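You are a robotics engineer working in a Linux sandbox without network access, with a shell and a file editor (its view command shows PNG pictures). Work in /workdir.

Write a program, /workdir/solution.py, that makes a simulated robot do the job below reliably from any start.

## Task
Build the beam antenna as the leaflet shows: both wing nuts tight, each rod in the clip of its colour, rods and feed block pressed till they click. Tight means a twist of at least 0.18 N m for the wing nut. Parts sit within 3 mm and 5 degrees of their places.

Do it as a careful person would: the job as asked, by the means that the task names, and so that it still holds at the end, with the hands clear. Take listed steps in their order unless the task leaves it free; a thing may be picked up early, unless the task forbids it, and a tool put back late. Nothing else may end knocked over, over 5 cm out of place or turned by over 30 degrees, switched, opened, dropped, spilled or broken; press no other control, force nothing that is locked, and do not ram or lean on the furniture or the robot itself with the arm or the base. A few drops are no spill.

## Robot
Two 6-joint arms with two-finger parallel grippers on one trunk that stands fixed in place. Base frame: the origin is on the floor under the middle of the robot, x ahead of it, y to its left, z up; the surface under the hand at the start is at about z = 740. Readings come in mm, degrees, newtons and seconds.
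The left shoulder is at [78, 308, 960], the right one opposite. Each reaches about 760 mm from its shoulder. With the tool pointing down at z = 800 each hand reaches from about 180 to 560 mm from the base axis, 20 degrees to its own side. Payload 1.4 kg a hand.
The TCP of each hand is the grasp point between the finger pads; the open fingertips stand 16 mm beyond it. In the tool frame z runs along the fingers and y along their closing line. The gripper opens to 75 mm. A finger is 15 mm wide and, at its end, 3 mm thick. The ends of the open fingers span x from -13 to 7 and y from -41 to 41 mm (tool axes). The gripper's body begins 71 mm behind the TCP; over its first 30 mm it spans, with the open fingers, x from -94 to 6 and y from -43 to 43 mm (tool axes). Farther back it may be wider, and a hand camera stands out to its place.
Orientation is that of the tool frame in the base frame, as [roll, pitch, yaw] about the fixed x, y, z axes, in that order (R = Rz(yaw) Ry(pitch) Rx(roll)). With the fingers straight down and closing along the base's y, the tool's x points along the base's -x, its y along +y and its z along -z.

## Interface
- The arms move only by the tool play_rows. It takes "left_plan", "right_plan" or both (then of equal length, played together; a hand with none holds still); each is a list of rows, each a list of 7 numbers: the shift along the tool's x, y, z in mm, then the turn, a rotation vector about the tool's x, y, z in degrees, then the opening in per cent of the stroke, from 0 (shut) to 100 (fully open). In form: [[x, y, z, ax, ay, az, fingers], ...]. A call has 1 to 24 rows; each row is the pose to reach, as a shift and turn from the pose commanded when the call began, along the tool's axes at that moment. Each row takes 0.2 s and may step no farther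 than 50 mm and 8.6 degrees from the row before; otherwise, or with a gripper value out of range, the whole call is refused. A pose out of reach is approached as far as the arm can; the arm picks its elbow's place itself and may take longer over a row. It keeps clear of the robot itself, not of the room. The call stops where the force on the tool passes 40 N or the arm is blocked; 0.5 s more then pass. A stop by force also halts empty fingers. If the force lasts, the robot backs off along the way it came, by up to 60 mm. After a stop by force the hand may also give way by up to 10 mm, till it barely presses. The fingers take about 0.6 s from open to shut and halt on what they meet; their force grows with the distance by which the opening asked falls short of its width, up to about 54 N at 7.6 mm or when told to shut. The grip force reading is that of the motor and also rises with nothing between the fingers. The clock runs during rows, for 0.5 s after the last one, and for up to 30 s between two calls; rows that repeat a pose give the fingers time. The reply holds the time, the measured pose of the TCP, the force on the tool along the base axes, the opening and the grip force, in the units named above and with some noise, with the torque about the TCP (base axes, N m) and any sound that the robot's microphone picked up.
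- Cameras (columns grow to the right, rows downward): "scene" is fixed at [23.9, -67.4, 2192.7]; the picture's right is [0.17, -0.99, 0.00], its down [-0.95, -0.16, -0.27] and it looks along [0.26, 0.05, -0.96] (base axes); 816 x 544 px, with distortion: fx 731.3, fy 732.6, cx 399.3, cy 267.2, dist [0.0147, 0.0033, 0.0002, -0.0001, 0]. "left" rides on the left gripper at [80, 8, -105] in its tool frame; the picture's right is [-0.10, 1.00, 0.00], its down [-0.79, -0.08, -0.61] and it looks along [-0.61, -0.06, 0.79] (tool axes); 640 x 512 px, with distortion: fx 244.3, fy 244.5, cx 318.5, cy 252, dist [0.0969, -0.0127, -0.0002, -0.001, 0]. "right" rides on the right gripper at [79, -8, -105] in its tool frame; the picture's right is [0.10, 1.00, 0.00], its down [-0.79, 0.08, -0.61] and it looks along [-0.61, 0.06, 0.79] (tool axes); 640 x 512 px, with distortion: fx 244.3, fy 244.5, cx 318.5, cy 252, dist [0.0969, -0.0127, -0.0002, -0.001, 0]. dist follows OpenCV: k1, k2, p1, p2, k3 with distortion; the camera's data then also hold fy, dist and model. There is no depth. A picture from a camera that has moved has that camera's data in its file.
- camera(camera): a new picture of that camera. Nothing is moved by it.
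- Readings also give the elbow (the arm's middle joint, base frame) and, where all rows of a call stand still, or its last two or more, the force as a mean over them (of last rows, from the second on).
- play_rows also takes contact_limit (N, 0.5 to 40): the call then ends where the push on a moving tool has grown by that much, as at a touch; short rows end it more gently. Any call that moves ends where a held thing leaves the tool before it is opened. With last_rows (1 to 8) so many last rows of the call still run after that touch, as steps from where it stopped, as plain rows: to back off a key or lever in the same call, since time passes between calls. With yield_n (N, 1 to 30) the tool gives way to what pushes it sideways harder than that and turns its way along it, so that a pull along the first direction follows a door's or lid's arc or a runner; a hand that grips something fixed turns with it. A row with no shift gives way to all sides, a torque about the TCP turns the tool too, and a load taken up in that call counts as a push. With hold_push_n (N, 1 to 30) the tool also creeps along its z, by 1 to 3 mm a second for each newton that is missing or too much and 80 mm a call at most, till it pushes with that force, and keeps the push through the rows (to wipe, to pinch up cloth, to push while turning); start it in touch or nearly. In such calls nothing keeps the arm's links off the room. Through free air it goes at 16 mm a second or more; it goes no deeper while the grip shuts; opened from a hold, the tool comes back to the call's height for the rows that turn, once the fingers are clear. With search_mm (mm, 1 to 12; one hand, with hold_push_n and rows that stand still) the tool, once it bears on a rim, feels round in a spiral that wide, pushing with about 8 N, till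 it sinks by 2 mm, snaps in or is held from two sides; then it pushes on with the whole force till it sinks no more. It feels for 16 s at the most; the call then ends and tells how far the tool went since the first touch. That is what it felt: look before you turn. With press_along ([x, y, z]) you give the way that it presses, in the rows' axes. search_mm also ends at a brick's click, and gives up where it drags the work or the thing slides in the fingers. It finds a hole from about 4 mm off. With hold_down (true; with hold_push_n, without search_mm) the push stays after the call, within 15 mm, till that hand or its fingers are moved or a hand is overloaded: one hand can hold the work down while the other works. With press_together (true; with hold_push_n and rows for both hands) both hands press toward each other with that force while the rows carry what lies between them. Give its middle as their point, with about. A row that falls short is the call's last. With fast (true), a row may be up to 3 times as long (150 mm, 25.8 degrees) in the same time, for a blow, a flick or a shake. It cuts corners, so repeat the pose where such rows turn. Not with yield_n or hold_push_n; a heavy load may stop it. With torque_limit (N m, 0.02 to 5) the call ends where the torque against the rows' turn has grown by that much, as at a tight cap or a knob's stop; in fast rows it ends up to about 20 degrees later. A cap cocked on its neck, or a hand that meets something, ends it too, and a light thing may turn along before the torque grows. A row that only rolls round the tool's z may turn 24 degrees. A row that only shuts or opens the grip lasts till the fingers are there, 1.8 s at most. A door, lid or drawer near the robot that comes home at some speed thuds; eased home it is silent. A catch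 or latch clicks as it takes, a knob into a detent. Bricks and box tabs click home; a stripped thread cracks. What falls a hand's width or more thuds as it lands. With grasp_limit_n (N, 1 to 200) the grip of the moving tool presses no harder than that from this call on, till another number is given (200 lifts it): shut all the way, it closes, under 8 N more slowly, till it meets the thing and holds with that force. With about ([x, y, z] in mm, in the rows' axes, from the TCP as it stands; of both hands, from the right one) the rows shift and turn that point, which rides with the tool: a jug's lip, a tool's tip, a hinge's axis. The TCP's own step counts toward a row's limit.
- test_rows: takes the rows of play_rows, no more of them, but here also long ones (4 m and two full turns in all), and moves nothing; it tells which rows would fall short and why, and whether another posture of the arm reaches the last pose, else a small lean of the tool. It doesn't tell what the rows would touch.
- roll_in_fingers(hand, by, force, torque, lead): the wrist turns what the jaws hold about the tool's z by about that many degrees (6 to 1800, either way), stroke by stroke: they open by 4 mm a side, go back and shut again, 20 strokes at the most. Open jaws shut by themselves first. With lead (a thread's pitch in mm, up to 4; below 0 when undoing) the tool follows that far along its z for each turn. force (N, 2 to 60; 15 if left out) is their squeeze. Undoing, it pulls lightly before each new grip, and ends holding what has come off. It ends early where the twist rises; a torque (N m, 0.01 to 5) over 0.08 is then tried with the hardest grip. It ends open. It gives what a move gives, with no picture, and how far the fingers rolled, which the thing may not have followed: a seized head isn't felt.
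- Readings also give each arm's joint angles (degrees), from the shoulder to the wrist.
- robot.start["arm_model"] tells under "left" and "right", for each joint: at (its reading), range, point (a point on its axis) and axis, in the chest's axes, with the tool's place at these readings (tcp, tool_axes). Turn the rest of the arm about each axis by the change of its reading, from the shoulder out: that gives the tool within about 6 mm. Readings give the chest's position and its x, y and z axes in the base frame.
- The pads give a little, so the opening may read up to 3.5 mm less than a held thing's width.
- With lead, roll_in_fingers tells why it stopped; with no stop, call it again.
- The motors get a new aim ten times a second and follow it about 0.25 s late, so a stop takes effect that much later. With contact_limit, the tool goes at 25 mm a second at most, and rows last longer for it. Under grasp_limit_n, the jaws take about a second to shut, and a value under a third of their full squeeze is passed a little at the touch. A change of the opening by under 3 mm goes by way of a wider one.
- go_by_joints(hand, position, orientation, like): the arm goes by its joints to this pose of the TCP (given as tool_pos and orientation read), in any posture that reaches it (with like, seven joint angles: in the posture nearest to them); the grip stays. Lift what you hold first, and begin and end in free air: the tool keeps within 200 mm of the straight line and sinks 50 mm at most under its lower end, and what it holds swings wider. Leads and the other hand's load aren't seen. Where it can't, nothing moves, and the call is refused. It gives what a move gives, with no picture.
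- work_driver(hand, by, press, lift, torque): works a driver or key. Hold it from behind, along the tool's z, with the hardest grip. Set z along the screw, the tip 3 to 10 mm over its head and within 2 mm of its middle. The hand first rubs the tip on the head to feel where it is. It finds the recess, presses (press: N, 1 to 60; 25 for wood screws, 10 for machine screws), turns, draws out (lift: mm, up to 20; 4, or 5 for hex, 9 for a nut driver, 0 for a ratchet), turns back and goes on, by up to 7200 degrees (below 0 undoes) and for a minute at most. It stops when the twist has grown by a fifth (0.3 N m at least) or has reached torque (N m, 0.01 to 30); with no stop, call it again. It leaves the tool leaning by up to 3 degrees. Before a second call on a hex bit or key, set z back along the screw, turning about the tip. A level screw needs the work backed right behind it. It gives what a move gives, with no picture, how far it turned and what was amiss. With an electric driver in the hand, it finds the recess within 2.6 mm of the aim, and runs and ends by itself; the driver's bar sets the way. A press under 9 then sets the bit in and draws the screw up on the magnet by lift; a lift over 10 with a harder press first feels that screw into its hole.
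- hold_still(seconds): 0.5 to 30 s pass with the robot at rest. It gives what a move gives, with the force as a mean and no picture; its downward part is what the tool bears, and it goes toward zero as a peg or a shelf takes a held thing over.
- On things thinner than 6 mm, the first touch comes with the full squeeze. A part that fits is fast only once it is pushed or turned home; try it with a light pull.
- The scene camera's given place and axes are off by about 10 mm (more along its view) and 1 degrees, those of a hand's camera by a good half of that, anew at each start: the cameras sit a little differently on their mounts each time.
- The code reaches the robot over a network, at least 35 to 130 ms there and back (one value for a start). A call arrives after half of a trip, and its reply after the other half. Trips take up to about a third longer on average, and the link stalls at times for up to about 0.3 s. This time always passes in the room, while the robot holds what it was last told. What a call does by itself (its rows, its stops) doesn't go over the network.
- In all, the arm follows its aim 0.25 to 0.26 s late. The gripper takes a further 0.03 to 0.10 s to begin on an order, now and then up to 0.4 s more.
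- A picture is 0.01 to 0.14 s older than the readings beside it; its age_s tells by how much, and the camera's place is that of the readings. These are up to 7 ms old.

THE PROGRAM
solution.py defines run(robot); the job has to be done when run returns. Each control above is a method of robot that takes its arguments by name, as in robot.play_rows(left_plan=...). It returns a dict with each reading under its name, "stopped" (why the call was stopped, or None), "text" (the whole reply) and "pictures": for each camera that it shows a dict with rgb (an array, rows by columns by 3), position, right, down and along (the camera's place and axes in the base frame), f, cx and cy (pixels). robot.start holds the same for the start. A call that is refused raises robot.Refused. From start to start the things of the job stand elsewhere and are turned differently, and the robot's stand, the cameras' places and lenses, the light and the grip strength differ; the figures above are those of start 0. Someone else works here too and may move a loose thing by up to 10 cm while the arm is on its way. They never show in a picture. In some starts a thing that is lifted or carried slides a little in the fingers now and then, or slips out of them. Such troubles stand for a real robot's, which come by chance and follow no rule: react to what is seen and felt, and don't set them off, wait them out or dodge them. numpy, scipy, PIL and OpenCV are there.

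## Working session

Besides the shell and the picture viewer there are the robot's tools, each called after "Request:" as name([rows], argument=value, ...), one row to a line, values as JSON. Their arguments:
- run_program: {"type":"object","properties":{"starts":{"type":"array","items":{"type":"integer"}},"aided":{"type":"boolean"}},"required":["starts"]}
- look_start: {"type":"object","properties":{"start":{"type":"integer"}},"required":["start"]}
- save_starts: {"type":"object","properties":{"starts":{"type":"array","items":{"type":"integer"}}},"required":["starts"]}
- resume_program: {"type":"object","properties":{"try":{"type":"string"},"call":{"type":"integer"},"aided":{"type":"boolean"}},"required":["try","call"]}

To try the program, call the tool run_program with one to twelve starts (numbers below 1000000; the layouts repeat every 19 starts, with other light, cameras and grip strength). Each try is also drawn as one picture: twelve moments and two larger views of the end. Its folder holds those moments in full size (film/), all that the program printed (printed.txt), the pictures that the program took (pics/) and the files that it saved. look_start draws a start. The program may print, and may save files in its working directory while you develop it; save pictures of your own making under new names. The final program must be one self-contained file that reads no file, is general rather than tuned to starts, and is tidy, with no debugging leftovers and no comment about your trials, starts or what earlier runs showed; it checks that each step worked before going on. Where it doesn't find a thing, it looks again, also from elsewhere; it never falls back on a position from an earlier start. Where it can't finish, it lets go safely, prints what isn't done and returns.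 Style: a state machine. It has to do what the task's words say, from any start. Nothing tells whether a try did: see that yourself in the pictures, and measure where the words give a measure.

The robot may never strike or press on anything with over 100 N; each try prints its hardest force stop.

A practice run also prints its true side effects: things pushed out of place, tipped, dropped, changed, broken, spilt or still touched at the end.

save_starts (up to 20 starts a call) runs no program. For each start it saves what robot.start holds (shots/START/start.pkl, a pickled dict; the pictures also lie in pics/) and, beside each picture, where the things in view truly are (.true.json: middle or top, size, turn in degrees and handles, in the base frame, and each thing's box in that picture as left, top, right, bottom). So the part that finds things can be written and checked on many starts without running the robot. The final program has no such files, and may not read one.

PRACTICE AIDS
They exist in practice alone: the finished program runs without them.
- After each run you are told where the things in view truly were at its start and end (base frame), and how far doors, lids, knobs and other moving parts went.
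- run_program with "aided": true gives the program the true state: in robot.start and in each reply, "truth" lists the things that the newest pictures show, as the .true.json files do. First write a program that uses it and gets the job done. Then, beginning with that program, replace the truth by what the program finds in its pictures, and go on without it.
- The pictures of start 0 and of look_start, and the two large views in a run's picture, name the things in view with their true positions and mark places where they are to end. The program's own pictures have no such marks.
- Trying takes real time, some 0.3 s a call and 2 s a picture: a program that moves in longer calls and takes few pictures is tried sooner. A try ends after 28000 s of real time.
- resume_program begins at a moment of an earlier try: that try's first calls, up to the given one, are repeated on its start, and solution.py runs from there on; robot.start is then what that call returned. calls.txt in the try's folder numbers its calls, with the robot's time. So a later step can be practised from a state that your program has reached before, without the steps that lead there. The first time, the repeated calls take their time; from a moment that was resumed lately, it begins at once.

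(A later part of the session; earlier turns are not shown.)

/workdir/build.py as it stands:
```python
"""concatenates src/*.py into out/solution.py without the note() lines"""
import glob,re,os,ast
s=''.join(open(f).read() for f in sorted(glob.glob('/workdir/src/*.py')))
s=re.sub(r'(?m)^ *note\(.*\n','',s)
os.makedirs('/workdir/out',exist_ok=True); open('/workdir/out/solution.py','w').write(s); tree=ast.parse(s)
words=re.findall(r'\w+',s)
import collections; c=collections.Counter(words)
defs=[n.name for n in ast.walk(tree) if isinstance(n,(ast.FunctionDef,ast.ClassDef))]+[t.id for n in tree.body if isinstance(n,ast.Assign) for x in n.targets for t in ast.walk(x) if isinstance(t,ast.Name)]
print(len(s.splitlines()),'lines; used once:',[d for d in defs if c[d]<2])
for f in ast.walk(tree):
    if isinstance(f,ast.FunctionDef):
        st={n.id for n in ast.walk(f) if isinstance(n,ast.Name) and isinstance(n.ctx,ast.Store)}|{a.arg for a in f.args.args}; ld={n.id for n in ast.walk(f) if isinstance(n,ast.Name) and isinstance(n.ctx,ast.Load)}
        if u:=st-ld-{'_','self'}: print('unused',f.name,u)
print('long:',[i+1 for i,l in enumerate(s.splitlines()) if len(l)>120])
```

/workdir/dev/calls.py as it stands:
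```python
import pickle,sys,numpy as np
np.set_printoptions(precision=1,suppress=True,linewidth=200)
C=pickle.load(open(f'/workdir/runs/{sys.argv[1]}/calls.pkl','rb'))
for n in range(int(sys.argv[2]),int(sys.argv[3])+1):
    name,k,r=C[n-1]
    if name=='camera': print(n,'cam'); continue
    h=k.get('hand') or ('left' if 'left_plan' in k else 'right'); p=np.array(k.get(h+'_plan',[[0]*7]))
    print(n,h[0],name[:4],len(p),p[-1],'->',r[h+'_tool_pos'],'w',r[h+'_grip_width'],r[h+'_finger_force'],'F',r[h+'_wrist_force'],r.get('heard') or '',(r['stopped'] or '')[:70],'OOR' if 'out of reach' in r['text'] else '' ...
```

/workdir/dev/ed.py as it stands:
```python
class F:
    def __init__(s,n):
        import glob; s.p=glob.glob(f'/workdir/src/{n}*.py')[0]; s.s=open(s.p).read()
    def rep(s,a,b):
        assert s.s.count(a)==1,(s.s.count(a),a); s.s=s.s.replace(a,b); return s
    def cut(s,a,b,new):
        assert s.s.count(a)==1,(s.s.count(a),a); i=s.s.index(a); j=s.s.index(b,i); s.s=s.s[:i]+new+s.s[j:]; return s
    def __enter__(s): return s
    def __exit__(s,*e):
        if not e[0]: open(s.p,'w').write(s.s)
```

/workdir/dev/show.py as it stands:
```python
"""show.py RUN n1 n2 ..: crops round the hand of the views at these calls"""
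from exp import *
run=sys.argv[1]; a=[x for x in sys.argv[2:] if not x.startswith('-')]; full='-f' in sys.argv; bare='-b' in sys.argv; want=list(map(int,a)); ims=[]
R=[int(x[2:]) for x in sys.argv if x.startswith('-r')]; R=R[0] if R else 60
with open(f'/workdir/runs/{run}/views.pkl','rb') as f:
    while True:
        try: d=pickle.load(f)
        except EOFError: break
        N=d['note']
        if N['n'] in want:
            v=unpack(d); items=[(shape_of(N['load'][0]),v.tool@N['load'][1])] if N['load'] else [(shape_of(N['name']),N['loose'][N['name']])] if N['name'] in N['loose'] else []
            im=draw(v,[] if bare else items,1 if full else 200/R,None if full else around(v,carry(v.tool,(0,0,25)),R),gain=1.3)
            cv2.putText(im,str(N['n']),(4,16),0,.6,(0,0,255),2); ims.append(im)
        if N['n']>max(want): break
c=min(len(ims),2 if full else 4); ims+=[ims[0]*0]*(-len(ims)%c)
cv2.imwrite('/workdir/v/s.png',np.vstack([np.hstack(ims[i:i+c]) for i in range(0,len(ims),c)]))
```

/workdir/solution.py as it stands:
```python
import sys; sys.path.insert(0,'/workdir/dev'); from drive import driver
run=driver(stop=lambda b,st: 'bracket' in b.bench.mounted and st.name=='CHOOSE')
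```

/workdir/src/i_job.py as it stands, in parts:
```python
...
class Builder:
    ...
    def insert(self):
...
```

```bash
cd /workdir; python - <<'EOF'
import sys; sys.path.insert(0,'dev')
from ed import F
with F('h_route') as f:
    f.rep("""ANY, UPRIGHT, UP_OR_DOWN = [(0, 180)], [(0, 50)], [(0, 50), (130, 180)]""","""ANY, UPRIGHT, UP_OR_DOWN = [(0, 180)], [(0, 40)], [(0, 50), (130, 180)]""")
EOF
grep -n UPRIGHT src/*.py; cd dev; (python t18.py 0 1 2 3 4 5 6 7 8 9 > /tmp/a.txt 2>&1 &) ; time python t18.py 10 11 12 13 14 15 16 17 18 > /tmp/b.txt 2>&1; sleep 20; cat /tmp/a.txt /tmp/b.txt | cut -c1-420
```

```text
src/h_route.py:40:ANY, UPRIGHT, UP_OR_DOWN = [(0, 180)], [(0, 40)], [(0, 50), (130, 180)]
src/h_route.py:50:    "bracket": [Grip(X, (0, 0, 9), (0, 0, 12), 18.5, 5.2, UPRIGHT),
0 7 yellow:1.9r28/30e74>30e94 green:1.1l20/10e61@-116,16 0.0r20/0e85>0e74
1 11 [brown:inf>inf 3.3lF6/46e51@-142,-83 ] black:1.6l20/0e75@-173,194 0.6r20/30e97>30e52 red:2.7r28/51e101>40e56 orange:1.2l20/0e105@-173,194 0.2r20/20e81>20e70 green:1.6l20/10e49@-173,194 0.2r20/20e81>20e75 blue:2.0r28/20e119>20e51
2 14 [orange:3.6>3.6 3.8lF6/30e49@-133,10s ] nut 1:1.6r32/20e69@-173,194 0.2l32/20e101>20e61 brown:2.2l28/20e69@-173,194 0.4r20/10e91>10e67 orange:2.4r28/50e122>40e70 yellow:2.3r28/30e47>30e74
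3 10 nut 1:1.4r32/20e128@-153,66 0.0l32/0e83>0e84 white:1.2r20/40e44>40e101 [blue:0.0>inf 1.0r20/0e116@42,-259 ] green:1.0l20/10e76@-116,16 0.0r20/0e98>0e78
4 10 [nut 1:inf>inf 4.1lF3/34e46@-66,47 ] [green:0.0>inf 1.2l20/0e70@-177,63 ] brown:1.6l20/50e46>50e81 [blue:0.0>inf 1.2r20/0e65@-154,-72 ] orange:2.0l28/0e100@-173,194 0.4r20/30e67>30e74 yellow:2.6r28/40e51>40e54
5 10 nut 1:1.0r32/0e59@-175,-84 0.0l32/0e70>0e79 black:1.7l28/20e61>20e88 feed:1.1r20/10e141@-175,-84 0.0l20/10e88>10e72 green:1.0l20/0e94@-154,-72 0.0r20/0e109>0e68
6 13 red:2.5r28/49e65@-156,-266 0.0l20/10e77>10e72 orange:5.8l28/31e97@-136,-176s 2.5r28/50e111@-156,-266 0.0l20/10e77>10e66
7 12 black:4.1l28/2e99@-133,10s 2.5r28/50e134@-95,-24 0.0l20/10e72>10e75 brown:4.8l28/22e65@-166,-82s 3.0r28/40e139>50e96 yellow:1.9r28/30e72>30e94 green:1.0l20/0e93@-165,14 0.0r20/0e102>0e74
8 9 nut 2:2.1l12/30e81>30e97 white:2.3r28/10e131@-68,-51 0.0r20/10e112>10e71 red:1.9r28/30e65>30e94 green:2.4r28/51e63>40e81 blue:4.0r28/1e91@-135,-255s 2.4r28/50e141>40e70
9 18 [nut 1:2.8>2.8 3.1lF3/33e55@-124,-69 ] black:4.2l28/15e118@-142,-72s 2.5r28/50e145@-95,-24 0.0l20/10e72>10e63 brown:1.2l20/40e45>40e94 red:2.2r28/40e72>40e65 orange:4.1l28/1e126@-142,-72s 2.4r28/50e145>40e82 [blue:0.2>inf 1.4r20/30e65@-156,-266 ] green:1.5l20/20e61@-177,-56 0.0r20/10e104>10e65
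10 20 [nut 1:inf>inf 4.3rF9/16e112@-60,-28s ] white:4.7r28/32e52@-136,-111s 2.5l28/50e127@-62,-62 0.0l20/10e65>10e75 feed:1.2r30/10e69@-146,80 0.0l20/10e120>10e72 brown:4.6l28/2e130@-135,-18s 2.9l28/50e142@-87,268 0.4l20/10e123>10e65 yellow:4.7r28/19e126@-165,-89s 2.3r28/50e146>40e100
11 6 yellow:1.4r20/50e48>50e139 green:1.1l20/10e60@-116,16 0.0r20/0e98>0e78
12 12 [nut 2:3.5>3.5 3.0lF3/32e59@-125,225 ] black:2.8l28/40e64>40e67 brown:1.7l20/20e55@-173,194 0.5r20/10e76>10e58 green:1.6l20/10e106@-173,194 0.0r20/10e76>10e77
13 9 [brown:0.7>inf 2.7l20/40e54@-105,233 ] nut 2:1.8r32/40e60@-175,-84 0.2l32/20e94>20e70 white:1.3r20/0e105@-175,-94 0.2l20/20e83>20e61 yellow:2.4r28/30e57@-156,-266 0.4r20/30e132>30e63 green:2.1l28/10e59@-154,-72 0.4r20/30e86>30e74
14 8 [feed:0.5>2.2 2.5r20/50e62@-64,-17 ] brown:3.0l28/40e59@-74,-43 0.7r20/40e97>40e71 red:0.8r20/30e48>30e64 [blue:0.6>2.0 2.4r28/40e67@-156,-266 ]
15 12 nut 1:1.1l32/40e46>40e115 nut 2:3.2l32/0e129@-179,-5s 1.3l32/40e69>50e122 brown:2.2l28/40e71>40e64 yellow:2.6rF6/19e75@-142,-72s 2.3r28/50e150>40e81 green:2.5l28/49e120@-143,-1 0.0r20/10e95>10e72
16 10 [nut 2:inf>inf 3.2rF3/42e59@-125,225 ] [brown:inf>inf 3.1lF6/39e51@-175,303 ] [orange:0.1>inf 1.3l20/10e57@-153,206 ] black:1.7l20/10e69@-154,67 0.6r20/30e118>30e52 green:1.6l20/10e49@-173,194 0.2r20/20e81>20e75
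17 10 [brown:0.8>inf 2.8r20/50e49@-94,-58 ] [feed:0.8>inf 2.3l20/40e64@-75,201 ] red:1.9r28/30e71>30e75 green:1.4l20/30e63@-173,-48 0.0r20/10e126>10e77 blue:2.8r28/50e53@-156,-266 0.0r20/10e124>10e76
18 10 nut 1:2.2r12/12e131@-146,80 0.2l32/20e88>20e65 [green:1.0>inf 3.1l28/40e58@-177,63 ] white:2.4r28/30e68@-166,-82 0.4l20/30e81>30e59 orange:1.4l20/0e119@-173,194 0.4r20/30e67>30e74
real	1m39.355s
user	1m38.162s
sys	0m0.240s
```

```bash
cd /workdir; python build.py; cp stub.py solution.py; cat solution.py; df -h /workdir | tail -1; du -sh runs
```

```text
2856 lines; used once: ['put_down', 'start_nut', 'tighten', 'inspect', 'recover']
long: []
import sys; sys.path.insert(0,'/workdir/dev'); from drive import driver; run=driver()
/dev/vda        252G   23G   59G  28% /
21G	runs
```

Request:
run_program(starts=[97,107,111,115,79,80,82,85,90,94], aided=false)

```text
start 97: the program ran to its end; ended at 1513 s after 827 calls; force stops 0; side effects: none; picture: runs/037_start97/film.png
truly, at the start (base frame, mm): mast bracket middle [430.0, -113.0, 758.0], turned -107.0 degrees; black antenna rod middle [450.0, 158.0, 768.0], turned 0.0 degrees; white antenna rod middle [329.0, -516.0, 768.0], turned 14.0 degrees; brown antenna rod middle [545.0, 150.0, 764.0], turned -6.0 degrees; red antenna rod middle [449.0, -585.0, 764.0], turned 164.0 degrees; orange antenna rod middle [697.0, 145.0, 750.0], turned 133.0 degrees; yellow antenna rod middle [637.0, -187.0, 764.0], turned 179.0 degrees; green antenna rod middle [330.0, 185.0, 764.0], turned 153.0 degrees; blue antenna rod middle [393.0, -375.0, 764.0], turned -88.0 degrees; purple feed block middle [558.0, -491.0, 762.0], turned 133.0 degrees; wing nut middle [559.0, -173.0, 762.0], turned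 -52.0 degrees; wing nut middle [514.0, -461.0, 762.0], turned 36.0 degrees; antenna boom middle [510.0, -180.0, 782.0], turned -90.0 degrees; beam antenna work board middle [485.0, -180.0, 759.0], turned -90.0 degrees
truly, at the end (base frame, mm): mast bracket middle [509.0, 8.0, 792.0], turned -90.0 degrees; black antenna rod middle [510.0, -64.0, 799.0], turned -90.0 degrees; white antenna rod middle [510.0, -116.0, 803.0], turned 90.0 degrees; brown antenna rod middle [510.0, -158.0, 799.0], turned -90.0 degrees; red antenna rod middle [509.0, -202.0, 799.0], turned -90.0 degrees; orange antenna rod middle [509.0, -248.0, 799.0], turned 90.0 degrees; yellow antenna rod middle [509.0, -296.0, 799.0], turned -90.0 degrees; green antenna rod middle [509.0, -346.0, 799.0], turned 90.0 degrees; blue antenna rod middle [509.0, -398.0, 799.0], turned -90.0 degrees; purple feed block middle [510.0, -116.0, 828.0], turned -90.0 degrees; wing nut middle [510.0, -20.0, 801.0], turned 31.0 degrees; wing nut middle [510.0, 38.0, 801.0], turned -149.0 degrees; teal t-shirt middle [429.0, 435.0, 778.0], its own corners (two of the hem, then the upper outer ends) [[438.0, 557.0, 746.0], [419.0, 409.0, 745.0], [486.0, 429.0, 745.0], [453.0, 473.0, 750.0]], the middle of its top edge [455.0, 478.0, 770.0], 18% lying open; laundry basket middle [425.0, 440.0, 780.0], turned -90.0 degrees; antenna boom middle [510.0, -180.0, 782.0], turned -90.0 degrees; beam antenna work board middle [485.0, -180.0, 759.0], turned -90.0 degrees
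The antenna is built.
cpu 151 MB 213 628:L brown

start 107: the program ran to its end; ended at 1233 s after 717 calls; force stops 0; side effects: none; picture: runs/037_start107/film.png
truly, at the start (base frame, mm): mast bracket middle [387.0, -315.0, 758.0], turned 4.0 degrees; black antenna rod middle [629.0, 71.0, 764.0], turned 3.0 degrees; white antenna rod middle [352.0, -441.0, 768.0], turned -135.0 degrees; brown antenna rod middle [564.0, 156.0, 764.0], turned 1.0 degrees; red antenna rod middle [642.0, -507.0, 764.0], turned 100.0 degrees; orange antenna rod middle [342.0, 198.0, 764.0], turned 150.0 degrees; yellow antenna rod middle [611.0, -407.0, 764.0], turned -58.0 degrees; green antenna rod middle [424.0, 223.0, 764.0], turned -178.0 degrees; blue antenna rod middle [450.0, -468.0, 768.0], turned 0.0 degrees; purple feed block middle [356.0, -546.0, 767.0], turned 75.0 degrees; wing nut middle [422.0, -63.0, 762.0], turned 125.0 degrees; wing nut middle [554.0, 1.0, 762.0], turned 172.0 degrees; teal t-shirt middle [429.0, 486.0, 778.0], its own corners (two of the hem, then the upper outer ends) [[437.0, 607.0, 746.0], [418.0, 459.0, 745.0], [486.0, 480.0, 745.0], [453.0, 523.0, 750.0]], the middle of its top edge [455.0, 528.0, 770.0], 18% lying open; laundry basket middle [425.0, 490.0, 780.0], turned -90.0 degrees; antenna boom middle [510.0, -130.0, 782.0], turned -90.0 degrees; beam antenna work board middle [485.0, -130.0, 759.0], turned -90.0 degrees
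truly, at the end (base frame, mm): mast bracket middle [509.0, 61.0, 792.0], turned 90.0 degrees; black antenna rod middle [509.0, -12.0, 799.0], turned -90.0 degrees; white antenna rod middle [509.0, -64.0, 803.0], turned -90.0 degrees; brown antenna rod middle [509.0, -106.0, 799.0], turned 90.0 degrees; red antenna rod middle [509.0, -150.0, 799.0], turned 90.0 degrees; orange antenna rod middle [510.0, -196.0, 799.0], turned 90.0 degrees; yellow antenna rod middle [510.0, -244.0, 799.0], turned -90.0 degrees; green antenna rod middle [510.0, -294.0, 799.0], turned -90.0 degrees; blue antenna rod middle [510.0, -346.0, 799.0], turned 90.0 degrees; purple feed block middle [509.0, -64.0, 828.0], turned 90.0 degrees; wing nut middle [509.0, 32.0, 801.0], turned 156.0 degrees; wing nut middle [509.0, 90.0, 801.0], turned 155.0 degrees; teal t-shirt middle [429.0, 486.0, 778.0], its own corners (two of the hem, then the upper outer ends) [[437.0, 607.0, 746.0], [418.0, 459.0, 745.0], [486.0, 480.0, 745.0], [453.0, 523.0, 750.0]], the middle of its top edge [455.0, 528.0, 770.0], 18% lying open; laundry basket middle [425.0, 490.0, 780.0], turned -90.0 degrees
The antenna is built.
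cpu 83 MB 186

start 111: the program ran to its end; ended at 1492 s after 879 calls; force stops 0; side effects: none; picture: runs/037_start111/film.png
truly, at the start (base frame, mm): mast bracket middle [381.0, -186.0, 758.0], turned 161.0 degrees; black antenna rod middle [500.0, 208.0, 768.0], turned 0.0 degrees; white antenna rod middle [448.0, -372.0, 768.0], turned 90.0 degrees; brown antenna rod middle [726.0, 190.0, 752.0], turned 3.0 degrees; red antenna rod middle [570.0, -468.0, 768.0], turned 0.0 degrees; orange antenna rod middle [487.0, 1.0, 764.0], turned 165.0 degrees; yellow antenna rod middle [392.0, -465.0, 764.0], turned 22.0 degrees; green antenna rod middle [570.0, 208.0, 768.0], turned 0.0 degrees; blue antenna rod middle [532.0, -469.0, 764.0], turned 1.0 degrees; purple feed block middle [461.0, -431.0, 767.0], turned -38.0 degrees; wing nut middle [513.0, -326.0, 762.0], turned 65.0 degrees; wing nut middle [645.0, -48.0, 762.0], turned 164.0 degrees; teal t-shirt middle [479.0, 486.0, 778.0], its own corners (two of the hem, then the upper outer ends) [[487.0, 607.0, 746.0], [468.0, 459.0, 745.0], [536.0, 480.0, 745.0], [503.0, 523.0, 750.0]], the middle of its top edge [505.0, 528.0, 770.0], 18% lying open; laundry basket middle [475.0, 490.0, 780.0], turned -90.0 degrees; beam antenna work board middle [535.0, -130.0, 759.0], turned -90.0 degrees; antenna boom middle [560.0, -130.0, 782.0], turned -90.0 degrees
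truly, at the end (base frame, mm): mast bracket middle [561.0, 62.0, 792.0], turned -91.0 degrees; black antenna rod middle [561.0, -12.0, 799.0], turned 90.0 degrees; white antenna rod middle [561.0, -64.0, 803.0], turned 90.0 degrees; brown antenna rod middle [560.0, -106.0, 799.0], turned -90.0 degrees; red antenna rod middle [560.0, -150.0, 799.0], turned 90.0 degrees; orange antenna rod middle [560.0, -196.0, 799.0], turned 90.0 degrees; yellow antenna rod middle [560.0, -244.0, 799.0], turned 90.0 degrees; green antenna rod middle [559.0, -294.0, 799.0], turned -90.0 degrees; blue antenna rod middle [559.0, -346.0, 799.0], turned 90.0 degrees; purple feed block middle [561.0, -64.0, 828.0], turned -90.0 degrees; wing nut middle [561.0, 32.0, 801.0], turned -177.0 degrees; wing nut middle [561.0, 90.0, 801.0], turned -30.0 degrees; teal t-shirt middle [479.0, 486.0, 778.0], its own corners (two of the hem, then the upper outer ends) [[487.0, 607.0, 746.0], [468.0, 459.0, 745.0], [536.0, 480.0, 745.0], [503.0, 523.0, 750.0]], the middle of its top edge [505.0, 528.0, 770.0], 18% lying open; laundry basket middle [475.0, 490.0, 780.0], turned -90.0 degrees
The antenna is built.
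cpu 89 MB 186

start 115: the program ran to its end; ended at 1518 s after 856 calls; force stops 1, the hardest at 40 N; side effects: none; picture: runs/037_start115/film.png
truly, at the start (base frame, mm): mast bracket middle [425.0, 64.0, 758.0], turned -20.0 degrees; black antenna rod middle [500.0, 208.0, 768.0], turned 0.0 degrees; white antenna rod middle [421.0, -575.0, 757.0], turned 16.0 degrees; brown antenna rod middle [723.0, 187.0, 752.0], turned -15.0 degrees; red antenna rod middle [536.0, -489.0, 762.0], turned 22.0 degrees; orange antenna rod middle [395.0, 236.0, 764.0], turned -138.0 degrees; yellow antenna rod middle [495.0, -307.0, 764.0], turned 157.0 degrees; green antenna rod middle [570.0, 208.0, 768.0], turned 0.0 degrees; blue antenna rod middle [349.0, -503.0, 752.0], turned -170.0 degrees; purple feed block middle [665.0, -422.0, 767.0], turned -3.0 degrees; wing nut middle [345.0, 29.0, 750.0], turned -36.0 degrees; wing nut middle [405.0, -354.0, 762.0], turned -174.0 degrees; antenna boom middle [560.0, -130.0, 782.0], turned -90.0 degrees; beam antenna work board middle [535.0, -130.0, 759.0], turned -90.0 degrees
truly, at the end (base frame, mm): mast bracket middle [559.0, 56.0, 792.0], turned 90.0 degrees; black antenna rod middle [560.0, -17.0, 799.0], turned -90.0 degrees; white antenna rod middle [559.0, -69.0, 803.0], turned -90.0 degrees; brown antenna rod middle [559.0, -111.0, 799.0], turned -90.0 degrees; red antenna rod middle [559.0, -155.0, 799.0], turned -90.0 degrees; orange antenna rod middle [559.0, -201.0, 799.0], turned 90.0 degrees; yellow antenna rod middle [559.0, -249.0, 799.0], turned 90.0 degrees; green antenna rod middle [559.0, -299.0, 799.0], turned -90.0 degrees; blue antenna rod middle [559.0, -351.0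, 799.0], turned 90.0 degrees; purple feed block middle [559.0, -69.0, 828.0], turned 90.0 degrees; wing nut middle [560.0, 27.0, 801.0], turned 60.0 degrees; wing nut middle [560.0, 85.0, 801.0], turned 46.0 degrees; teal t-shirt middle [479.0, 485.0, 778.0], its own corners (two of the hem, then the upper outer ends) [[488.0, 607.0, 746.0], [469.0, 459.0, 745.0], [536.0, 479.0, 745.0], [503.0, 523.0, 750.0]], the middle of its top edge [505.0, 527.0, 770.0], 18% lying open; laundry basket middle [475.0, 490.0, 780.0], turned -90.0 degrees
The antenna is built.
cpu 91 MB 190 268:T the right arm stopped: stopped in row 1 (right han 598:L white

start 79: the program ran to its end; ended at 1167 s after 656 calls; force stops 0; side effects: none; picture: runs/037_start79/film.png
truly, at the start (base frame, mm): mast bracket middle [382.0, -5.0, 758.0], turned 64.0 degrees; black antenna rod middle [400.0, 258.0, 768.0], turned 0.0 degrees; white antenna rod middle [627.0, -375.0, 756.0], turned 144.0 degrees; brown antenna rod middle [559.0, 118.0, 764.0], turned -172.0 degrees; red antenna rod middle [356.0, -522.0, 754.0], turned 13.0 degrees; orange antenna rod middle [334.0, 234.0, 765.0], turned 25.0 degrees; yellow antenna rod middle [303.0, -344.0, 764.0], turned -174.0 degrees; green antenna rod middle [518.0, 281.0, 764.0], turned -118.0 degrees; blue antenna rod middle [401.0, -284.0, 764.0], turned -4.0 degrees; purple feed block middle [359.0, -401.0, 767.0], turned -123.0 degrees; wing nut middle [233.0, -329.0, 750.0], turned -115.0 degrees; wing nut middle [401.0, 95.0, 762.0], turned -47.0 degrees; antenna boom middle [460.0, -80.0, 782.0], turned -90.0 degrees; beam antenna work board middle [435.0, -80.0, 759.0], turned -90.0 degrees
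truly, at the end (base frame, mm): mast bracket middle [461.0, 112.0, 792.0], turned 90.0 degrees; black antenna rod middle [461.0, 38.0, 799.0], turned -90.0 degrees; white antenna rod middle [460.0, -14.0, 803.0], turned 90.0 degrees; brown antenna rod middle [460.0, -56.0, 799.0], turned -90.0 degrees; red antenna rod middle [460.0, -100.0, 799.0], turned 90.0 degrees; orange antenna rod middle [460.0, -146.0, 799.0], turned -90.0 degrees; yellow antenna rod middle [460.0, -194.0, 799.0], turned -90.0 degrees; green antenna rod middle [459.0, -244.0, 799.0], turned 90.0 degrees; blue antenna rod middle [459.0, -296.0, 799.0], turned -90.0 degrees; purple feed block middle [460.0, -14.0, 828.0], turned -90.0 degrees; wing nut middle [461.0, 82.0, 801.0], turned 1.0 degrees; wing nut middle [461.0, 140.0, 801.0], turned 96.0 degrees; teal t-shirt middle [379.0, 535.0, 778.0], its own corners (two of the hem, then the upper outer ends) [[388.0, 657.0, 746.0], [369.0, 509.0, 745.0], [436.0, 529.0, 745.0], [403.0, 573.0, 750.0]], the middle of its top edge [405.0, 578.0, 770.0], 18% lying open; laundry basket middle [375.0, 540.0, 780.0], turned -90.0 degrees; folded teal t-shirt middle [638.0, 469.0, 771.0], turned -89.0 degrees; folded teal t-shirt middle [635.0, 472.0, 750.0], turned -91.0 degrees
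The antenna is built.
cpu 103 MB 198

start 80: the program ran to its end; ended at 1516 s after 908 calls; force stops 0; side effects: none; picture: runs/037_start80/film.png
truly, at the start (base frame, mm): mast bracket middle [370.0, 168.0, 758.0], turned -128.0 degrees; black antenna rod middle [500.0, 308.0, 768.0], turned 0.0 degrees; white antenna rod middle [530.0, -361.0, 768.0], turned 134.0 degrees; brown antenna rod middle [627.0, 182.0, 764.0], turned -165.0 degrees; red antenna rod middle [376.0, -302.0, 764.0], turned -7.0 degrees; orange antenna rod middle [401.0, 295.0, 764.0], turned 24.0 degrees; yellow antenna rod middle [669.0, -395.0, 764.0], turned 146.0 degrees; green antenna rod middle [464.0, 116.0, 764.0], turned -169.0 degrees; blue antenna rod middle [467.0, -112.0, 764.0], turned 156.0 degrees; purple feed block middle [388.0, -408.0, 767.0], turned 100.0 degrees; wing nut middle [595.0, 13.0, 762.0], turned 115.0 degrees; wing nut middle [373.0, 11.0, 762.0], turned -115.0 degrees; teal t-shirt middle [479.0, 585.0, 778.0], its own corners (two of the hem, then the upper outer ends) [[488.0, 707.0, 746.0], [469.0, 559.0, 745.0], [536.0, 579.0, 745.0], [503.0, 623.0, 750.0]], the middle of its top edge [505.0, 627.0, 770.0], 18% lying open; laundry basket middle [475.0, 590.0, 780.0], turned -90.0 degrees; antenna boom middle [560.0, -30.0, 782.0], turned -90.0 degrees; beam antenna work board middle [535.0, -30.0, 759.0], turned -90.0 degrees
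truly, at the end (base frame, mm): mast bracket middle [559.0, 156.0, 792.0], turned -89.0 degrees; black antenna rod middle [559.0, 83.0, 799.0], turned 90.0 degrees; white antenna rod middle [559.0, 31.0, 803.0], turned 90.0 degrees; brown antenna rod middle [559.0, -11.0, 799.0], turned -91.0 degrees; red antenna rod middle [559.0, -55.0, 799.0], turned -90.0 degrees; orange antenna rod middle [559.0, -101.0, 799.0], turned -90.0 degrees; yellow antenna rod middle [559.0, -149.0, 799.0], turned 90.0 degrees; green antenna rod middle [559.0, -199.0, 799.0], turned -90.0 degrees; blue antenna rod middle [559.0, -251.0, 799.0], turned 90.0 degrees; purple feed block middle [559.0, 31.0, 828.0], turned 89.0 degrees; wing nut middle [560.0, 127.0, 801.0], turned 170.0 degrees; wing nut middle [560.0, 185.0, 801.0], turned -9.0 degrees; teal t-shirt middle [479.0, 585.0, 778.0], its own corners (two of the hem, then the upper outer ends) [[488.0, 707.0, 746.0], [469.0, 559.0, 745.0], [536.0, 579.0, 745.0], [503.0, 623.0, 750.0]], the middle of its top edge [505.0, 627.0, 770.0], 18% lying open; laundry basket middle [475.0, 590.0, 780.0], turned -90.0 degrees
The antenna is built.
cpu 115 MB 186 33:L nut 2

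start 82: the program ran to its end; ended at 1191 s after 685 calls; force stops 0; side effects: none; picture: runs/037_start82/film.png
truly, at the start (base frame, mm): mast bracket middle [612.0, 226.0, 758.0], turned 67.0 degrees; black antenna rod middle [404.0, 534.0, 764.0], turned -169.0 degrees; white antenna rod middle [363.0, 136.0, 768.0], turned 94.0 degrees; brown antenna rod middle [559.0, 540.0, 764.0], turned -110.0 degrees; red antenna rod middle [551.0, -230.0, 750.0], turned 86.0 degrees; orange antenna rod middle [376.0, 420.0, 764.0], turned -79.0 degrees; yellow antenna rod middle [593.0, 58.0, 764.0], turned 143.0 degrees; green antenna rod middle [292.0, 547.0, 752.0], turned -177.0 degrees; blue antenna rod middle [461.0, -77.0, 764.0], turned -2.0 degrees; purple feed block middle [297.0, 236.0, 755.0], turned 22.0 degrees; wing nut middle [632.0, 340.0, 762.0], turned 75.0 degrees; wing nut middle [550.0, 311.0, 762.0], turned -139.0 degrees; antenna boom middle [510.0, 220.0, 782.0], turned -90.0 degrees; beam antenna work board middle [485.0, 220.0, 759.0], turned -90.0 degrees
truly, at the end (base frame, mm): mast bracket middle [511.0, 411.0, 792.0], turned 90.0 degrees; black antenna rod middle [511.0, 338.0, 799.0], turned 90.0 degrees; white antenna rod middle [510.0, 286.0, 803.0], turned 90.0 degrees; brown antenna rod middle [510.0, 244.0, 799.0], turned -90.0 degrees; red antenna rod middle [510.0, 200.0, 799.0], turned -90.0 degrees; orange antenna rod middle [510.0, 154.0, 799.0], turned 90.0 degrees; yellow antenna rod middle [509.0, 106.0, 799.0], turned 89.0 degrees; green antenna rod middle [509.0, 56.0, 799.0], turned 90.0 degrees; blue antenna rod middle [509.0, 4.0, 799.0], turned 90.0 degrees; purple feed block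 middle [510.0, 286.0, 828.0], turned -90.0 degrees; wing nut middle [511.0, 382.0, 801.0], turned 138.0 degrees; wing nut middle [511.0, 440.0, 801.0], turned -14.0 degrees; antenna boom middle [510.0, 222.0, 782.0], turned -90.0 degrees; beam antenna work board middle [485.0, 220.0, 759.0], turned -90.0 degrees
The antenna is built.
cpu 90 MB 187 59:L nut 1

start 85: the program ran to its end; ended at 1310 s after 727 calls; force stops 0; side effects: none; picture: runs/037_start85/film.png
truly, at the start (base frame, mm): mast bracket middle [399.0, 230.0, 758.0], turned 2.0 degrees; black antenna rod middle [407.0, 381.0, 763.0], turned 176.0 degrees; white antenna rod middle [372.0, -188.0, 768.0], turned -76.0 degrees; brown antenna rod middle [608.0, 274.0, 764.0], turned 17.0 degrees; red antenna rod middle [644.0, -341.0, 764.0], turned -170.0 degrees; orange antenna rod middle [290.0, 173.0, 750.0], turned 178.0 degrees; yellow antenna rod middle [463.0, -372.0, 764.0], turned 9.0 degrees; green antenna rod middle [587.0, 391.0, 764.0], turned -79.0 degrees; blue antenna rod middle [569.0, -127.0, 764.0], turned -21.0 degrees; purple feed block middle [341.0, -392.0, 767.0], turned -34.0 degrees; wing nut middle [629.0, 78.0, 762.0], turned -37.0 degrees; wing nut middle [446.0, 168.0, 762.0], turned 71.0 degrees; antenna boom middle [510.0, 20.0, 782.0], turned -90.0 degrees; beam antenna work board middle [485.0, 20.0, 759.0], turned -90.0 degrees
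truly, at the end (base frame, mm): mast bracket middle [510.0, 212.0, 792.0], turned 89.0 degrees; black antenna rod middle [510.0, 138.0, 799.0], turned -90.0 degrees; white antenna rod middle [509.0, 86.0, 803.0], turned -90.0 degrees; brown antenna rod middle [509.0, 44.0, 799.0], turned -89.0 degrees; red antenna rod middle [509.0, 0.0, 799.0], turned -90.0 degrees; orange antenna rod middle [509.0, -46.0, 799.0], turned 90.0 degrees; yellow antenna rod middle [509.0, -94.0, 799.0], turned 90.0 degrees; green antenna rod middle [509.0, -144.0, 799.0], turned -90.0 degrees; blue antenna rod middle [509.0, -196.0, 799.0], turned -90.0 degrees; purple feed block middle [509.0, 86.0, 828.0], turned -91.0 degrees; wing nut middle [510.0, 240.0, 801.0], turned 50.0 degrees; wing nut middle [510.0, 182.0, 801.0], turned 138.0 degrees; teal t-shirt middle [429.0, 635.0, 778.0], its own corners (two of the hem, then the upper outer ends) [[438.0, 757.0, 746.0], [419.0, 609.0, 745.0], [486.0, 629.0, 745.0], [453.0, 673.0, 750.0]], the middle of its top edge [455.0, 678.0, 770.0], 18% lying open; laundry basket middle [425.0, 640.0, 780.0], turned -90.0 degrees
The antenna is built.
cpu 101 MB 185

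start 90: the program ran to its end; ended at 1550 s after 940 calls; force stops 0; side effects: none; picture: runs/037_start90/film.png
truly, at the start (base frame, mm): mast bracket middle [381.0, 347.0, 758.0], turned 164.0 degrees; black antenna rod middle [500.0, 308.0, 768.0], turned 0.0 degrees; white antenna rod middle [418.0, -402.0, 768.0], turned -131.0 degrees; brown antenna rod middle [668.0, 279.0, 764.0], turned -21.0 degrees; red antenna rod middle [570.0, -368.0, 768.0], turned 0.0 degrees; orange antenna rod middle [379.0, 244.0, 764.0], turned -44.0 degrees; yellow antenna rod middle [462.0, -235.0, 764.0], turned -115.0 degrees; green antenna rod middle [424.0, 112.0, 769.0], turned -173.0 degrees; blue antenna rod middle [654.0, -228.0, 764.0], turned -2.0 degrees; purple feed block middle [630.0, -13.0, 767.0], turned 89.0 degrees; wing nut middle [455.0, -4.0, 762.0], turned 145.0 degrees; wing nut middle [372.0, -118.0, 762.0], turned -167.0 degrees; antenna boom middle [560.0, -30.0, 782.0], turned -90.0 degrees; beam antenna work board middle [535.0, -30.0, 759.0], turned -90.0 degrees
truly, at the end (base frame, mm): mast bracket middle [561.0, 158.0, 792.0], turned 90.0 degrees; black antenna rod middle [560.0, 84.0, 799.0], turned -90.0 degrees; white antenna rod middle [560.0, 32.0, 803.0], turned -90.0 degrees; brown antenna rod middle [560.0, -10.0, 799.0], turned -90.0 degrees; red antenna rod middle [560.0, -54.0, 799.0], turned -90.0 degrees; orange antenna rod middle [559.0, -100.0, 799.0], turned -90.0 degrees; yellow antenna rod middle [559.0, -148.0, 799.0], turned -90.0 degrees; green antenna rod middle [559.0, -198.0, 799.0], turned 90.0 degrees; blue antenna rod middle [559.0, -250.0, 799.0], turned 90.0 degrees; purple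 feed block middle [560.0, 32.0, 828.0], turned 90.0 degrees; wing nut middle [560.0, 128.0, 801.0], turned -51.0 degrees; wing nut middle [560.0, 186.0, 801.0], turned -63.0 degrees; teal t-shirt middle [479.0, 585.0, 778.0], its own corners (two of the hem, then the upper outer ends) [[488.0, 707.0, 746.0], [469.0, 559.0, 745.0], [536.0, 579.0, 745.0], [503.0, 623.0, 750.0]], the middle of its top edge [505.0, 627.0, 770.0], 18% lying open; laundry basket middle [475.0, 590.0, 780.0], turned -90.0 degrees
The antenna is built.
cpu 104 MB 186

start 94: the program ran to its end; ended at 1283 s after 747 calls; force stops 0; side effects: none; picture: runs/037_start94/film.png
truly, at the start (base frame, mm): mast bracket middle [385.0, -70.0, 758.0], turned 62.0 degrees; black antenna rod middle [489.0, 217.0, 764.0], turned 177.0 degrees; white antenna rod middle [598.0, -179.0, 768.0], turned -4.0 degrees; brown antenna rod middle [646.0, 364.0, 764.0], turned -96.0 degrees; red antenna rod middle [532.0, -334.0, 764.0], turned -86.0 degrees; orange antenna rod middle [368.0, 312.0, 764.0], turned -157.0 degrees; yellow antenna rod middle [530.0, -456.0, 764.0], turned 165.0 degrees; green antenna rod middle [658.0, 82.0, 764.0], turned -20.0 degrees; blue antenna rod middle [378.0, -405.0, 764.0], turned -173.0 degrees; purple feed block middle [476.0, -79.0, 767.0], turned 41.0 degrees; wing nut middle [351.0, -248.0, 751.0], turned -14.0 degrees; wing nut middle [347.0, 112.0, 750.0], turned 29.0 degrees; antenna boom middle [560.0, -30.0, 782.0], turned -90.0 degrees; beam antenna work board middle [535.0, -30.0, 759.0], turned -90.0 degrees
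truly, at the end (base frame, mm): mast bracket middle [560.0, 160.0, 792.0], turned 89.0 degrees; black antenna rod middle [560.0, 87.0, 799.0], turned -90.0 degrees; white antenna rod middle [560.0, 35.0, 803.0], turned 90.0 degrees; brown antenna rod middle [560.0, -7.0, 799.0], turned -90.0 degrees; red antenna rod middle [560.0, -51.0, 799.0], turned -90.0 degrees; orange antenna rod middle [559.0, -97.0, 799.0], turned -90.0 degrees; yellow antenna rod middle [559.0, -145.0, 799.0], turned -90.0 degrees; green antenna rod middle [559.0, -195.0, 799.0], turned -90.0 degrees; blue antenna rod middle [559.0, -247.0, 799.0], turned -90.0 degrees; purple feed block middle [560.0, 35.0, 828.0], turned 90.0 degrees; wing nut middle [560.0, 131.0, 801.0], turned 169.0 degrees; wing nut middle [560.0, 189.0, 801.0], turned 61.0 degrees; teal t-shirt middle [479.0, 585.0, 778.0], its own corners (two of the hem, then the upper outer ends) [[488.0, 707.0, 746.0], [469.0, 559.0, 745.0], [536.0, 579.0, 745.0], [503.0, 623.0, 750.0]], the middle of its top edge [505.0, 627.0, 770.0], 18% lying open; laundry basket middle [475.0, 590.0, 780.0], turned -90.0 degrees
The antenna is built.
cpu 101 MB 203 622:L orange
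```

```bash
cd /workdir; f(){ awk -v a=$2 -v b=$3 '{s=$1; gsub(/\[/,"",s); if (s+0>=a && s+0<=b) print}' runs/$1/log.txt | grep -v " look " | cut -c1-200; }; echo ==115; f 037_start115 250 290; echo ==115b; f 037_start115 580 610 | grep -v arrived
```

```text
==115
[251 490.9]    turned 88.93 False None [-1.8 -2.9 -0.1] [-0.11 -0.04  0.03]
[252 492.4] == TIGHTEN nut 1 cpu 53
[253 494.3]    arrived 2 [ 0.15  1.05  4.05  0.39 -0.37  0.08] [-1.1 -0.6 -0.6]
[255 499.6]    arrived 2 [-0.85  0.91  0.48  0.12  0.3   0.27] [0.7 0.8 0.7]
[256 499.6]    nut 0.71 791.8 [ 0.5  -0.09  0.14  0.01  0.05  1.04]
[257 501.4]    arrived 0 [-2.37  0.29 -3.11 -0.17  0.45  0.34] [-1.4 -0.7  0.4]
[259 503.9]    stroke right 90 50 [-1.64 -0.29  0.09 -0.42  0.11  0.02]
[261 508.7]    turned 89.33 False None [-0.2 -0.9  0.2] [-0.26 -0.07  0.08]
[262 510.2] == TIGHTEN nut 1 cpu 53
[263 512.1]    arrived 2 [ 0.77  0.91  6.29  0.24 -0.25  0.18] [-0.1 -0.7 -0.8]
[265 518.0]    arrived 2 [-0.73  1.04  0.7   0.19  0.24  0.  ] [-1.1  1.   0. ]
[266 518.0]    nut 0.7 791.44 [ 0.55 -0.2  -0.1   0.09  0.02 -0.38]
[267 519.7]    arrived 0 [-0.45  0.61 -1.16 -0.08  0.2   0.04] [ 1.6 -0.2  0.7]
[267 519.7]    stroke right 90 50 [-0.55  0.81 -1.05 -0.08  0.18  0.07]
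[268 520.7]    TROUBLE the right arm stopped: stopped in row 1 (right hand): the force on the tool passed its limit at 40 N (the readings are from after the stop); the commanded pose is now the measur
[268 520.7] == RECOVER nut 1 cpu 54
[270 524.3]    arrived 2 [-0.58  0.46  5.53  0.47 -0.03  0.23] [ 2.6  1.6 -0.5]
[270 524.3] == TIGHTEN nut 1 cpu 54
[272 527.5]    arrived 2 [-2.1  -1.92 -4.51 -0.37  0.73 -0.02] [-0.3  0.5  0.6]
[273 527.5]    nut 0.67 791.51 [ 0.47 -0.15  0.07  0.02 -0.05 -0.01]
[274 529.4]    arrived 0 [-3.16 -1.52 -6.4  -0.4   0.91  0.11] [-0.6 -0.4  0.1]
[276 531.9]    stroke right 90 50 [ 0.48  0.84  2.18  0.09 -0.17 -0.11]
[278 536.8]    turned 89.29 False None [-2.5 -3.  -0.9] [ 0.   -0.01  0.04]
[279 538.3] == TIGHTEN nut 1 cpu 54
[280 540.2]    arrived 2 [ 0.07  0.85  2.33  0.33 -0.35  0.08] [-0.3 -0.5 -0.9]
[282 545.5]    arrived 2 [-0.96  0.7   2.21  0.12  0.12  0.31] [-0.5  0.8 -0.1]
[283 545.5]    nut 0.71 791.28 [ 0.38 -0.07  0.04  0.01  0.02  1.64]
[284 547.2]    arrived 0 [ 0.94  1.57  1.62  0.33 -0.51  0.3 ] [-2.3 -1.  -0.8]
[285 548.5]    stroke right 90 -50 [-1.22  0.34  0.03 -0.04 -0.05  0.18]
[287 553.4]    turned 89.31 False None [ 0.  -0.2  0.2] [-0.24 -0.03  0.  ]
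[288 554.8] == TIGHTEN nut 1 cpu 54
[289 556.8]    arrived 2 [-0.07  0.58  4.03  0.35 -0.14 -0.21] [0.3 0.3 0.3]
==115b
[581 1092.6]    grip 19.2 0.77 0.78 [-0.43  0.28 -0.21 -0.15 -0.44 -0.33] [ 0.34  0.44 -0.46  0.24 -0.19 -0.02]
[581 1092.6] == LIFT black cpu 69
[581 1092.6]    lift out 1 [ 0.  0. 26.]
[582 1094.8] == CARRY black cpu 69
[583 1094.8]    load 0.79 0.79 19.2 [ 0.03 -0.07  0.07  0.05  0.   -0.  ] [-0.27 -0.09  0.66  0.03 -0.31  0.02]
[583 1094.8]    destination -0.68 True [ -0.24 113.45 785.7 ]
[584 1098.6] == INSERT black cpu 69
[585 1098.6]    load 0.83 0.83 19.2 [0.04 0.   0.03 0.01 0.03 0.05] [ 0.1  -0.01  0.06  0.06  0.01  0.07]
[587 1100.8]    load 0.75 0.75 18.9 [-0.02 -0.   -0.05 -0.03 -0.04  0.09] [ 0.26 -0.02 -0.67 -0.04  0.15  0.17]
[589 1103.1]    tap 1 [0.69 0.4  0.  ] [-0.  0.] [ 0.31  0.73  2.02 -0.08  0.04  0.04] [0.8 0.4 2.1] False
[589 1103.1] == PRESS black cpu 70
[590 1104.6]    press 5 [-1.05  0.55  0.21 -0.01  0.3   0.24] [1.7 0.6 7.9] True
[591 1105.8]    press 9 [-1.95  0.16 -1.09 -0.01  0.5   0.3 ] [ 1.4  0.7 11. ] True
[595 1110.6]    offset black 0.8 [ 0.35  0.15  0.77 -0.19  0.01  0.06]
[595 1110.6] == CHOOSE  cpu 70
[595 1110.6]    plan white 0.32 right 20 32.0 False 25.92
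[595 1110.6] == PICK white cpu 70
[598 1117.9]    follow white 0.09 0.37 [-0.31 -0.23  0.02  0.23  0.09 -0.23] [-8.89  4.21 -0.08  7.53 -6.64 -2.29]
[598 1117.9]    LOST white [-135.03 -441.44  742.97]
[598 1117.9] == SEEK  cpu 70
[602 1125.7]    seen white 0.66 0.21 [-152.81 -448.44  753.33] 81.18
[602 1125.7] == SEEK  cpu 72
[602 1125.7] == CHOOSE  cpu 72
[602 1125.7]    plan white 2.26 right 28 40.0 False 51.3
[602 1125.7] == PICK white cpu 73
[605 1133.0]    follow white 0.74 0.73 [-0.1   0.16 -0.56  2.26 -0.25  0.61] [ 0.91  0.34 -0.69  2.42 -0.71  0.53]
```

```bash
cd /workdir; f(){ awk -v a=$2 -v b=$3 '{s=$1; gsub(/\[/,"",s); if (s+0>=a && s+0<=b) print}' runs/$1/log.txt | grep -v " look \|arrived" | cut -c1-200; }; echo ==97; f 037_start97 612 640; echo ==80; f 037_start80 29 42;  echo ==82; f 037_start82 52 68; echo ==94; f 037_start94 606 634
```

```text
==97
[612 1177.2] == INSERT feed cpu 132
[613 1177.2]    load 0.65 0.68 29.1 [ 0.06 -0.01 -0.05 -0.    0.13  0.  ] [ 0.51 -0.07 -0.6  -0.05  0.43  0.01]
[615 1179.4]    load 0.73 0.74 29.1 [ 0.02  0.   -0.09 -0.   -0.06  0.01] [ 0.22 -0.05 -0.4  -0.05  0.    0.05]
[617 1181.8]    tap 1 [0.74 0.3  0.  ] [-0.  0.] [-0.14  0.79  1.85 -0.23  0.15 -0.11] [ 0.9 -0.4  0.9] False
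[617 1181.8] == PRESS feed cpu 132
[618 1183.3]    press 5 [ 0.68 -0.99 -0.16 -0.22  0.16 -0.29] [-0.8 -0.3  4. ] True
[619 1184.6]    press 9 [ 0.07 -1.28 -1.29 -0.33  0.15 -0.22] [ 0.6 -0.6  9. ] True
[623 1189.3]    offset feed 0.77 [ 0.33  0.79 -0.72  0.89 -0.56 -0.16]
[623 1189.3] == CHOOSE  cpu 132
[623 1189.3]    plan brown 2.19 left 28 40.0 False 20.0
[623 1189.3] == PICK brown cpu 133
[628 1201.6]    follow brown 0.09 0.17 [-1.72  0.25 -0.09 -0.05 -0.01  0.51] [-2.16  5.41 -0.09 -0.39  0.18  5.2 ]
[628 1201.6]    LOST brown [ 35.49 330.15 752.  ]
[628 1201.6] == SEEK  cpu 134
[632 1208.5]    seen brown 0.64 0.08 [ 81.81 260.49 762.37] 0.91
[632 1208.5] == SEEK  cpu 135
[632 1208.5] == CHOOSE  cpu 135
[632 1208.5]    plan brown 2.67 left 28 40.0 False 40.0
[632 1208.5] == PICK brown cpu 135
[635 1215.3]    follow brown 0.71 0.75 [-0.37  0.14 -0.18 -0.06  0.08  0.46] [ 0.54 -0.04 -0.83  0.13  0.93  0.54]
[640 1222.3]    at grasp [-0.5  -0.03  0.21  0.03 -0.03  0.1 ] [-0.2  1.2 -0.6]
==80
[33 91.6]    follow nut 2 0.07 0.43 [-0.46 -0.21 -0.01  0.01 -0.   -0.22] [-7.92 -4.99 -0.01  0.82 -0.35 -9.2 ]
[33 91.6]    LOST nut 2 [ 35.45  43.05 752.  ]
[33 91.6] == SEEK  cpu 50
[37 99.2]    seen nut 2 0.6 0.22 [ 51.75 -47.96 761.31] 0.91
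[37 99.2] == SEEK  cpu 51
[37 99.2] == CHOOSE  cpu 51
[37 99.2]    plan nut 2 2.83 right 31.6 40.0 True 37.58
[37 99.2] == PICK nut 2 cpu 53
[42 113.8]    follow nut 2 0.62 0.64 [-0.2  -0.09 -0.01  0.03  0.01  0.18] [-0.39  0.05  0.09  0.73  0.18  1.37]
==82
[52 108.3]    press 3 [-0.48 -0.41  0.44  0.31 -0.04  0.02] [-2.6 -0.8  1.9] False
[56 112.8]    offset bracket 0.64 [-0.2   1.26  0.9  -0.68 -0.78 -0.72]
[56 112.8] == CHOOSE  cpu 35
[56 112.8]    plan nut 1 0.65 left 31.6 43.6 False 10.0
[56 112.8] == PICK nut 1 cpu 36
[59 118.6]    follow nut 1 0.09 0.16 [-0.1   1.05 -0.03  0.02 -0.    0.16] [-11.13  -2.06  -0.02   0.88  -0.72  -6.38]
[59 118.6]    LOST nut 1 [ 40.31  91.12 752.  ]
[59 118.6] == SEEK  cpu 36
[63 126.3]    seen nut 1 0.66 0.25 [ 89.92 100.75 762.18] 0.71
[63 126.3] == SEEK  cpu 38
[63 126.3] == CHOOSE  cpu 38
[63 126.3]    plan nut 1 0.37 left 31.6 43.6 False 30.0
[63 126.3] == PICK nut 1 cpu 38
[66 133.9]    follow nut 1 0.65 0.66 [ 0.22 -0.06  0.02 -0.07 -0.01  0.37] [ 0.23 -0.06  0.08 -0.41 -0.46  1.43]
==94
[606 1070.1]    load 0.77 0.78 19.2 [-0.04  0.04  0.04 -0.06 -0.01 -0.  ] [-0.69  0.12  0.94  0.05 -0.56  0.02]
[606 1070.1]    destination -0.21 True [  0.13 -20.84 785.84]
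[607 1073.8] == INSERT red cpu 87
[608 1073.8]    load 0.79 0.79 19.2 [-0.01  0.01  0.03  0.08 -0.01 -0.05] [-0.27  0.05  0.42  0.14 -0.14 -0.07]
[610 1075.8]    load 0.75 0.78 19.2 [-0.09  0.    0.08  0.01 -0.07 -0.01] [-1.37  0.12  1.9   0.17 -1.04  0.13]
[612 1078.2]    tap 1 [0.72 0.35 0.  ] [-0.  0.] [-0.12 -0.33  0.68 -0.12 -0.03 -0.09] [-0.6  1.2  1.8] True
[612 1078.2] == PRESS red cpu 88
[613 1079.5]    press 5 [-0.41 -0.49  0.25 -0.21 -0.04 -0.1 ] [1.6 1.5 7. ] True
[617 1083.8]    offset red 0.78 [-0.12 -0.14  0.54  0.33  2.83  0.37]
[617 1083.8] == CHOOSE  cpu 88
[617 1083.8]    plan orange 1.37 left 20 32.0 False 0.0
[617 1083.8] == PICK orange cpu 89
[622 1095.7]    follow orange 0.1 0.26 [ 0.25  0.01 -0.   -0.01 -0.    0.73] [ -3.03  -2.33   0.07  -0.19  -0.4  -22.86]
[622 1095.7]    LOST orange [-192.01  341.86  752.  ]
[622 1095.7] == SEEK  cpu 89
[626 1104.8]    seen orange 0.74 0.28 [-146.92  272.1   762.98] 0.31
[626 1104.8] == SEEK  cpu 90
[626 1104.8] == CHOOSE  cpu 90
[626 1104.8]    plan orange 1.37 left 20 32.0 False 0.0
[626 1104.8] == PICK orange cpu 91
[629 1113.9]    follow orange 0.75 0.76 [-0.46  0.11 -0.07  0.12 -0.   -0.05] [-0.4   0.18 -0.43  0.63 -0.19 -0.06]
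[633 1119.1]    at grasp [ 0.66 -0.14  0.1  -0.04  0.02 -0.08] [ 1.1  0.1 -0.7]
```

```bash
cd /workdir; python dev/calls.py 037_start115 264 271 | cut -c1-420; cat runs/037_start115/calls.txt | sed -n 266,272p | cut -c1-300; python dev/show.py 037_start115 256 266 273 283 -r45
```

```text
264 r go_b 1 [0 0 0 0 0 0 0] -> [547.2, 89.2, 836.5] w 43.7 0.0 F [1.6, 1.7, 0.4]   
265 r play 19 [  0.6 -13.2  14.6 -69.6  -2.  -58.9  32. ] -> [558.1, 75.9, 835.8] w 23.8 0.1 F [-1.1, 1.0, 0.0]   
266 cam
267 r play 4 [20.6 -1.2 11.8  0.9  0.5  1.1 32. ] -> [558.8, 73.7, 814.9] w 23.8 0.1 F [1.6, -0.2, 0.7]   
268 r play 3 [0. 0. 0. 0. 0. 0. 0.] -> [559.1, 71.4, 815.6] w 1.9 55.5 F [1.1, -0.1, 1.6]  stopped in row 1 (right hand): the force on the tool passed its limit  
269 r play 3 [ 0.   0.   0.   0.   0.   0.  18.5] -> [559.0, 71.4, 815.3] w 13.8 0.1 F [-0.7, -0.3, -0.3]   
270 r play 7 [ -3.1  -1.7 -38.1   0.2  -0.1  -0.2  18.5] -> [556.9, 45.1, 830.3] w 13.8 0.1 F [2.6, 1.6, -0.5]   
271 r go_b 1 [0 0 0 0 0 0 0] -> [556.2, 45.9, 829.3] w 13.8 0.1 F [-2.6, -1.0, 0.0]   
266 518.1 s camera
267 519.7 s play_rows
268 520.7 s play_rows
269 522.1 s play_rows
270 524.3 s play_rows
271 525.3 s go_by_joints
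272 527.5 s play_rows
```

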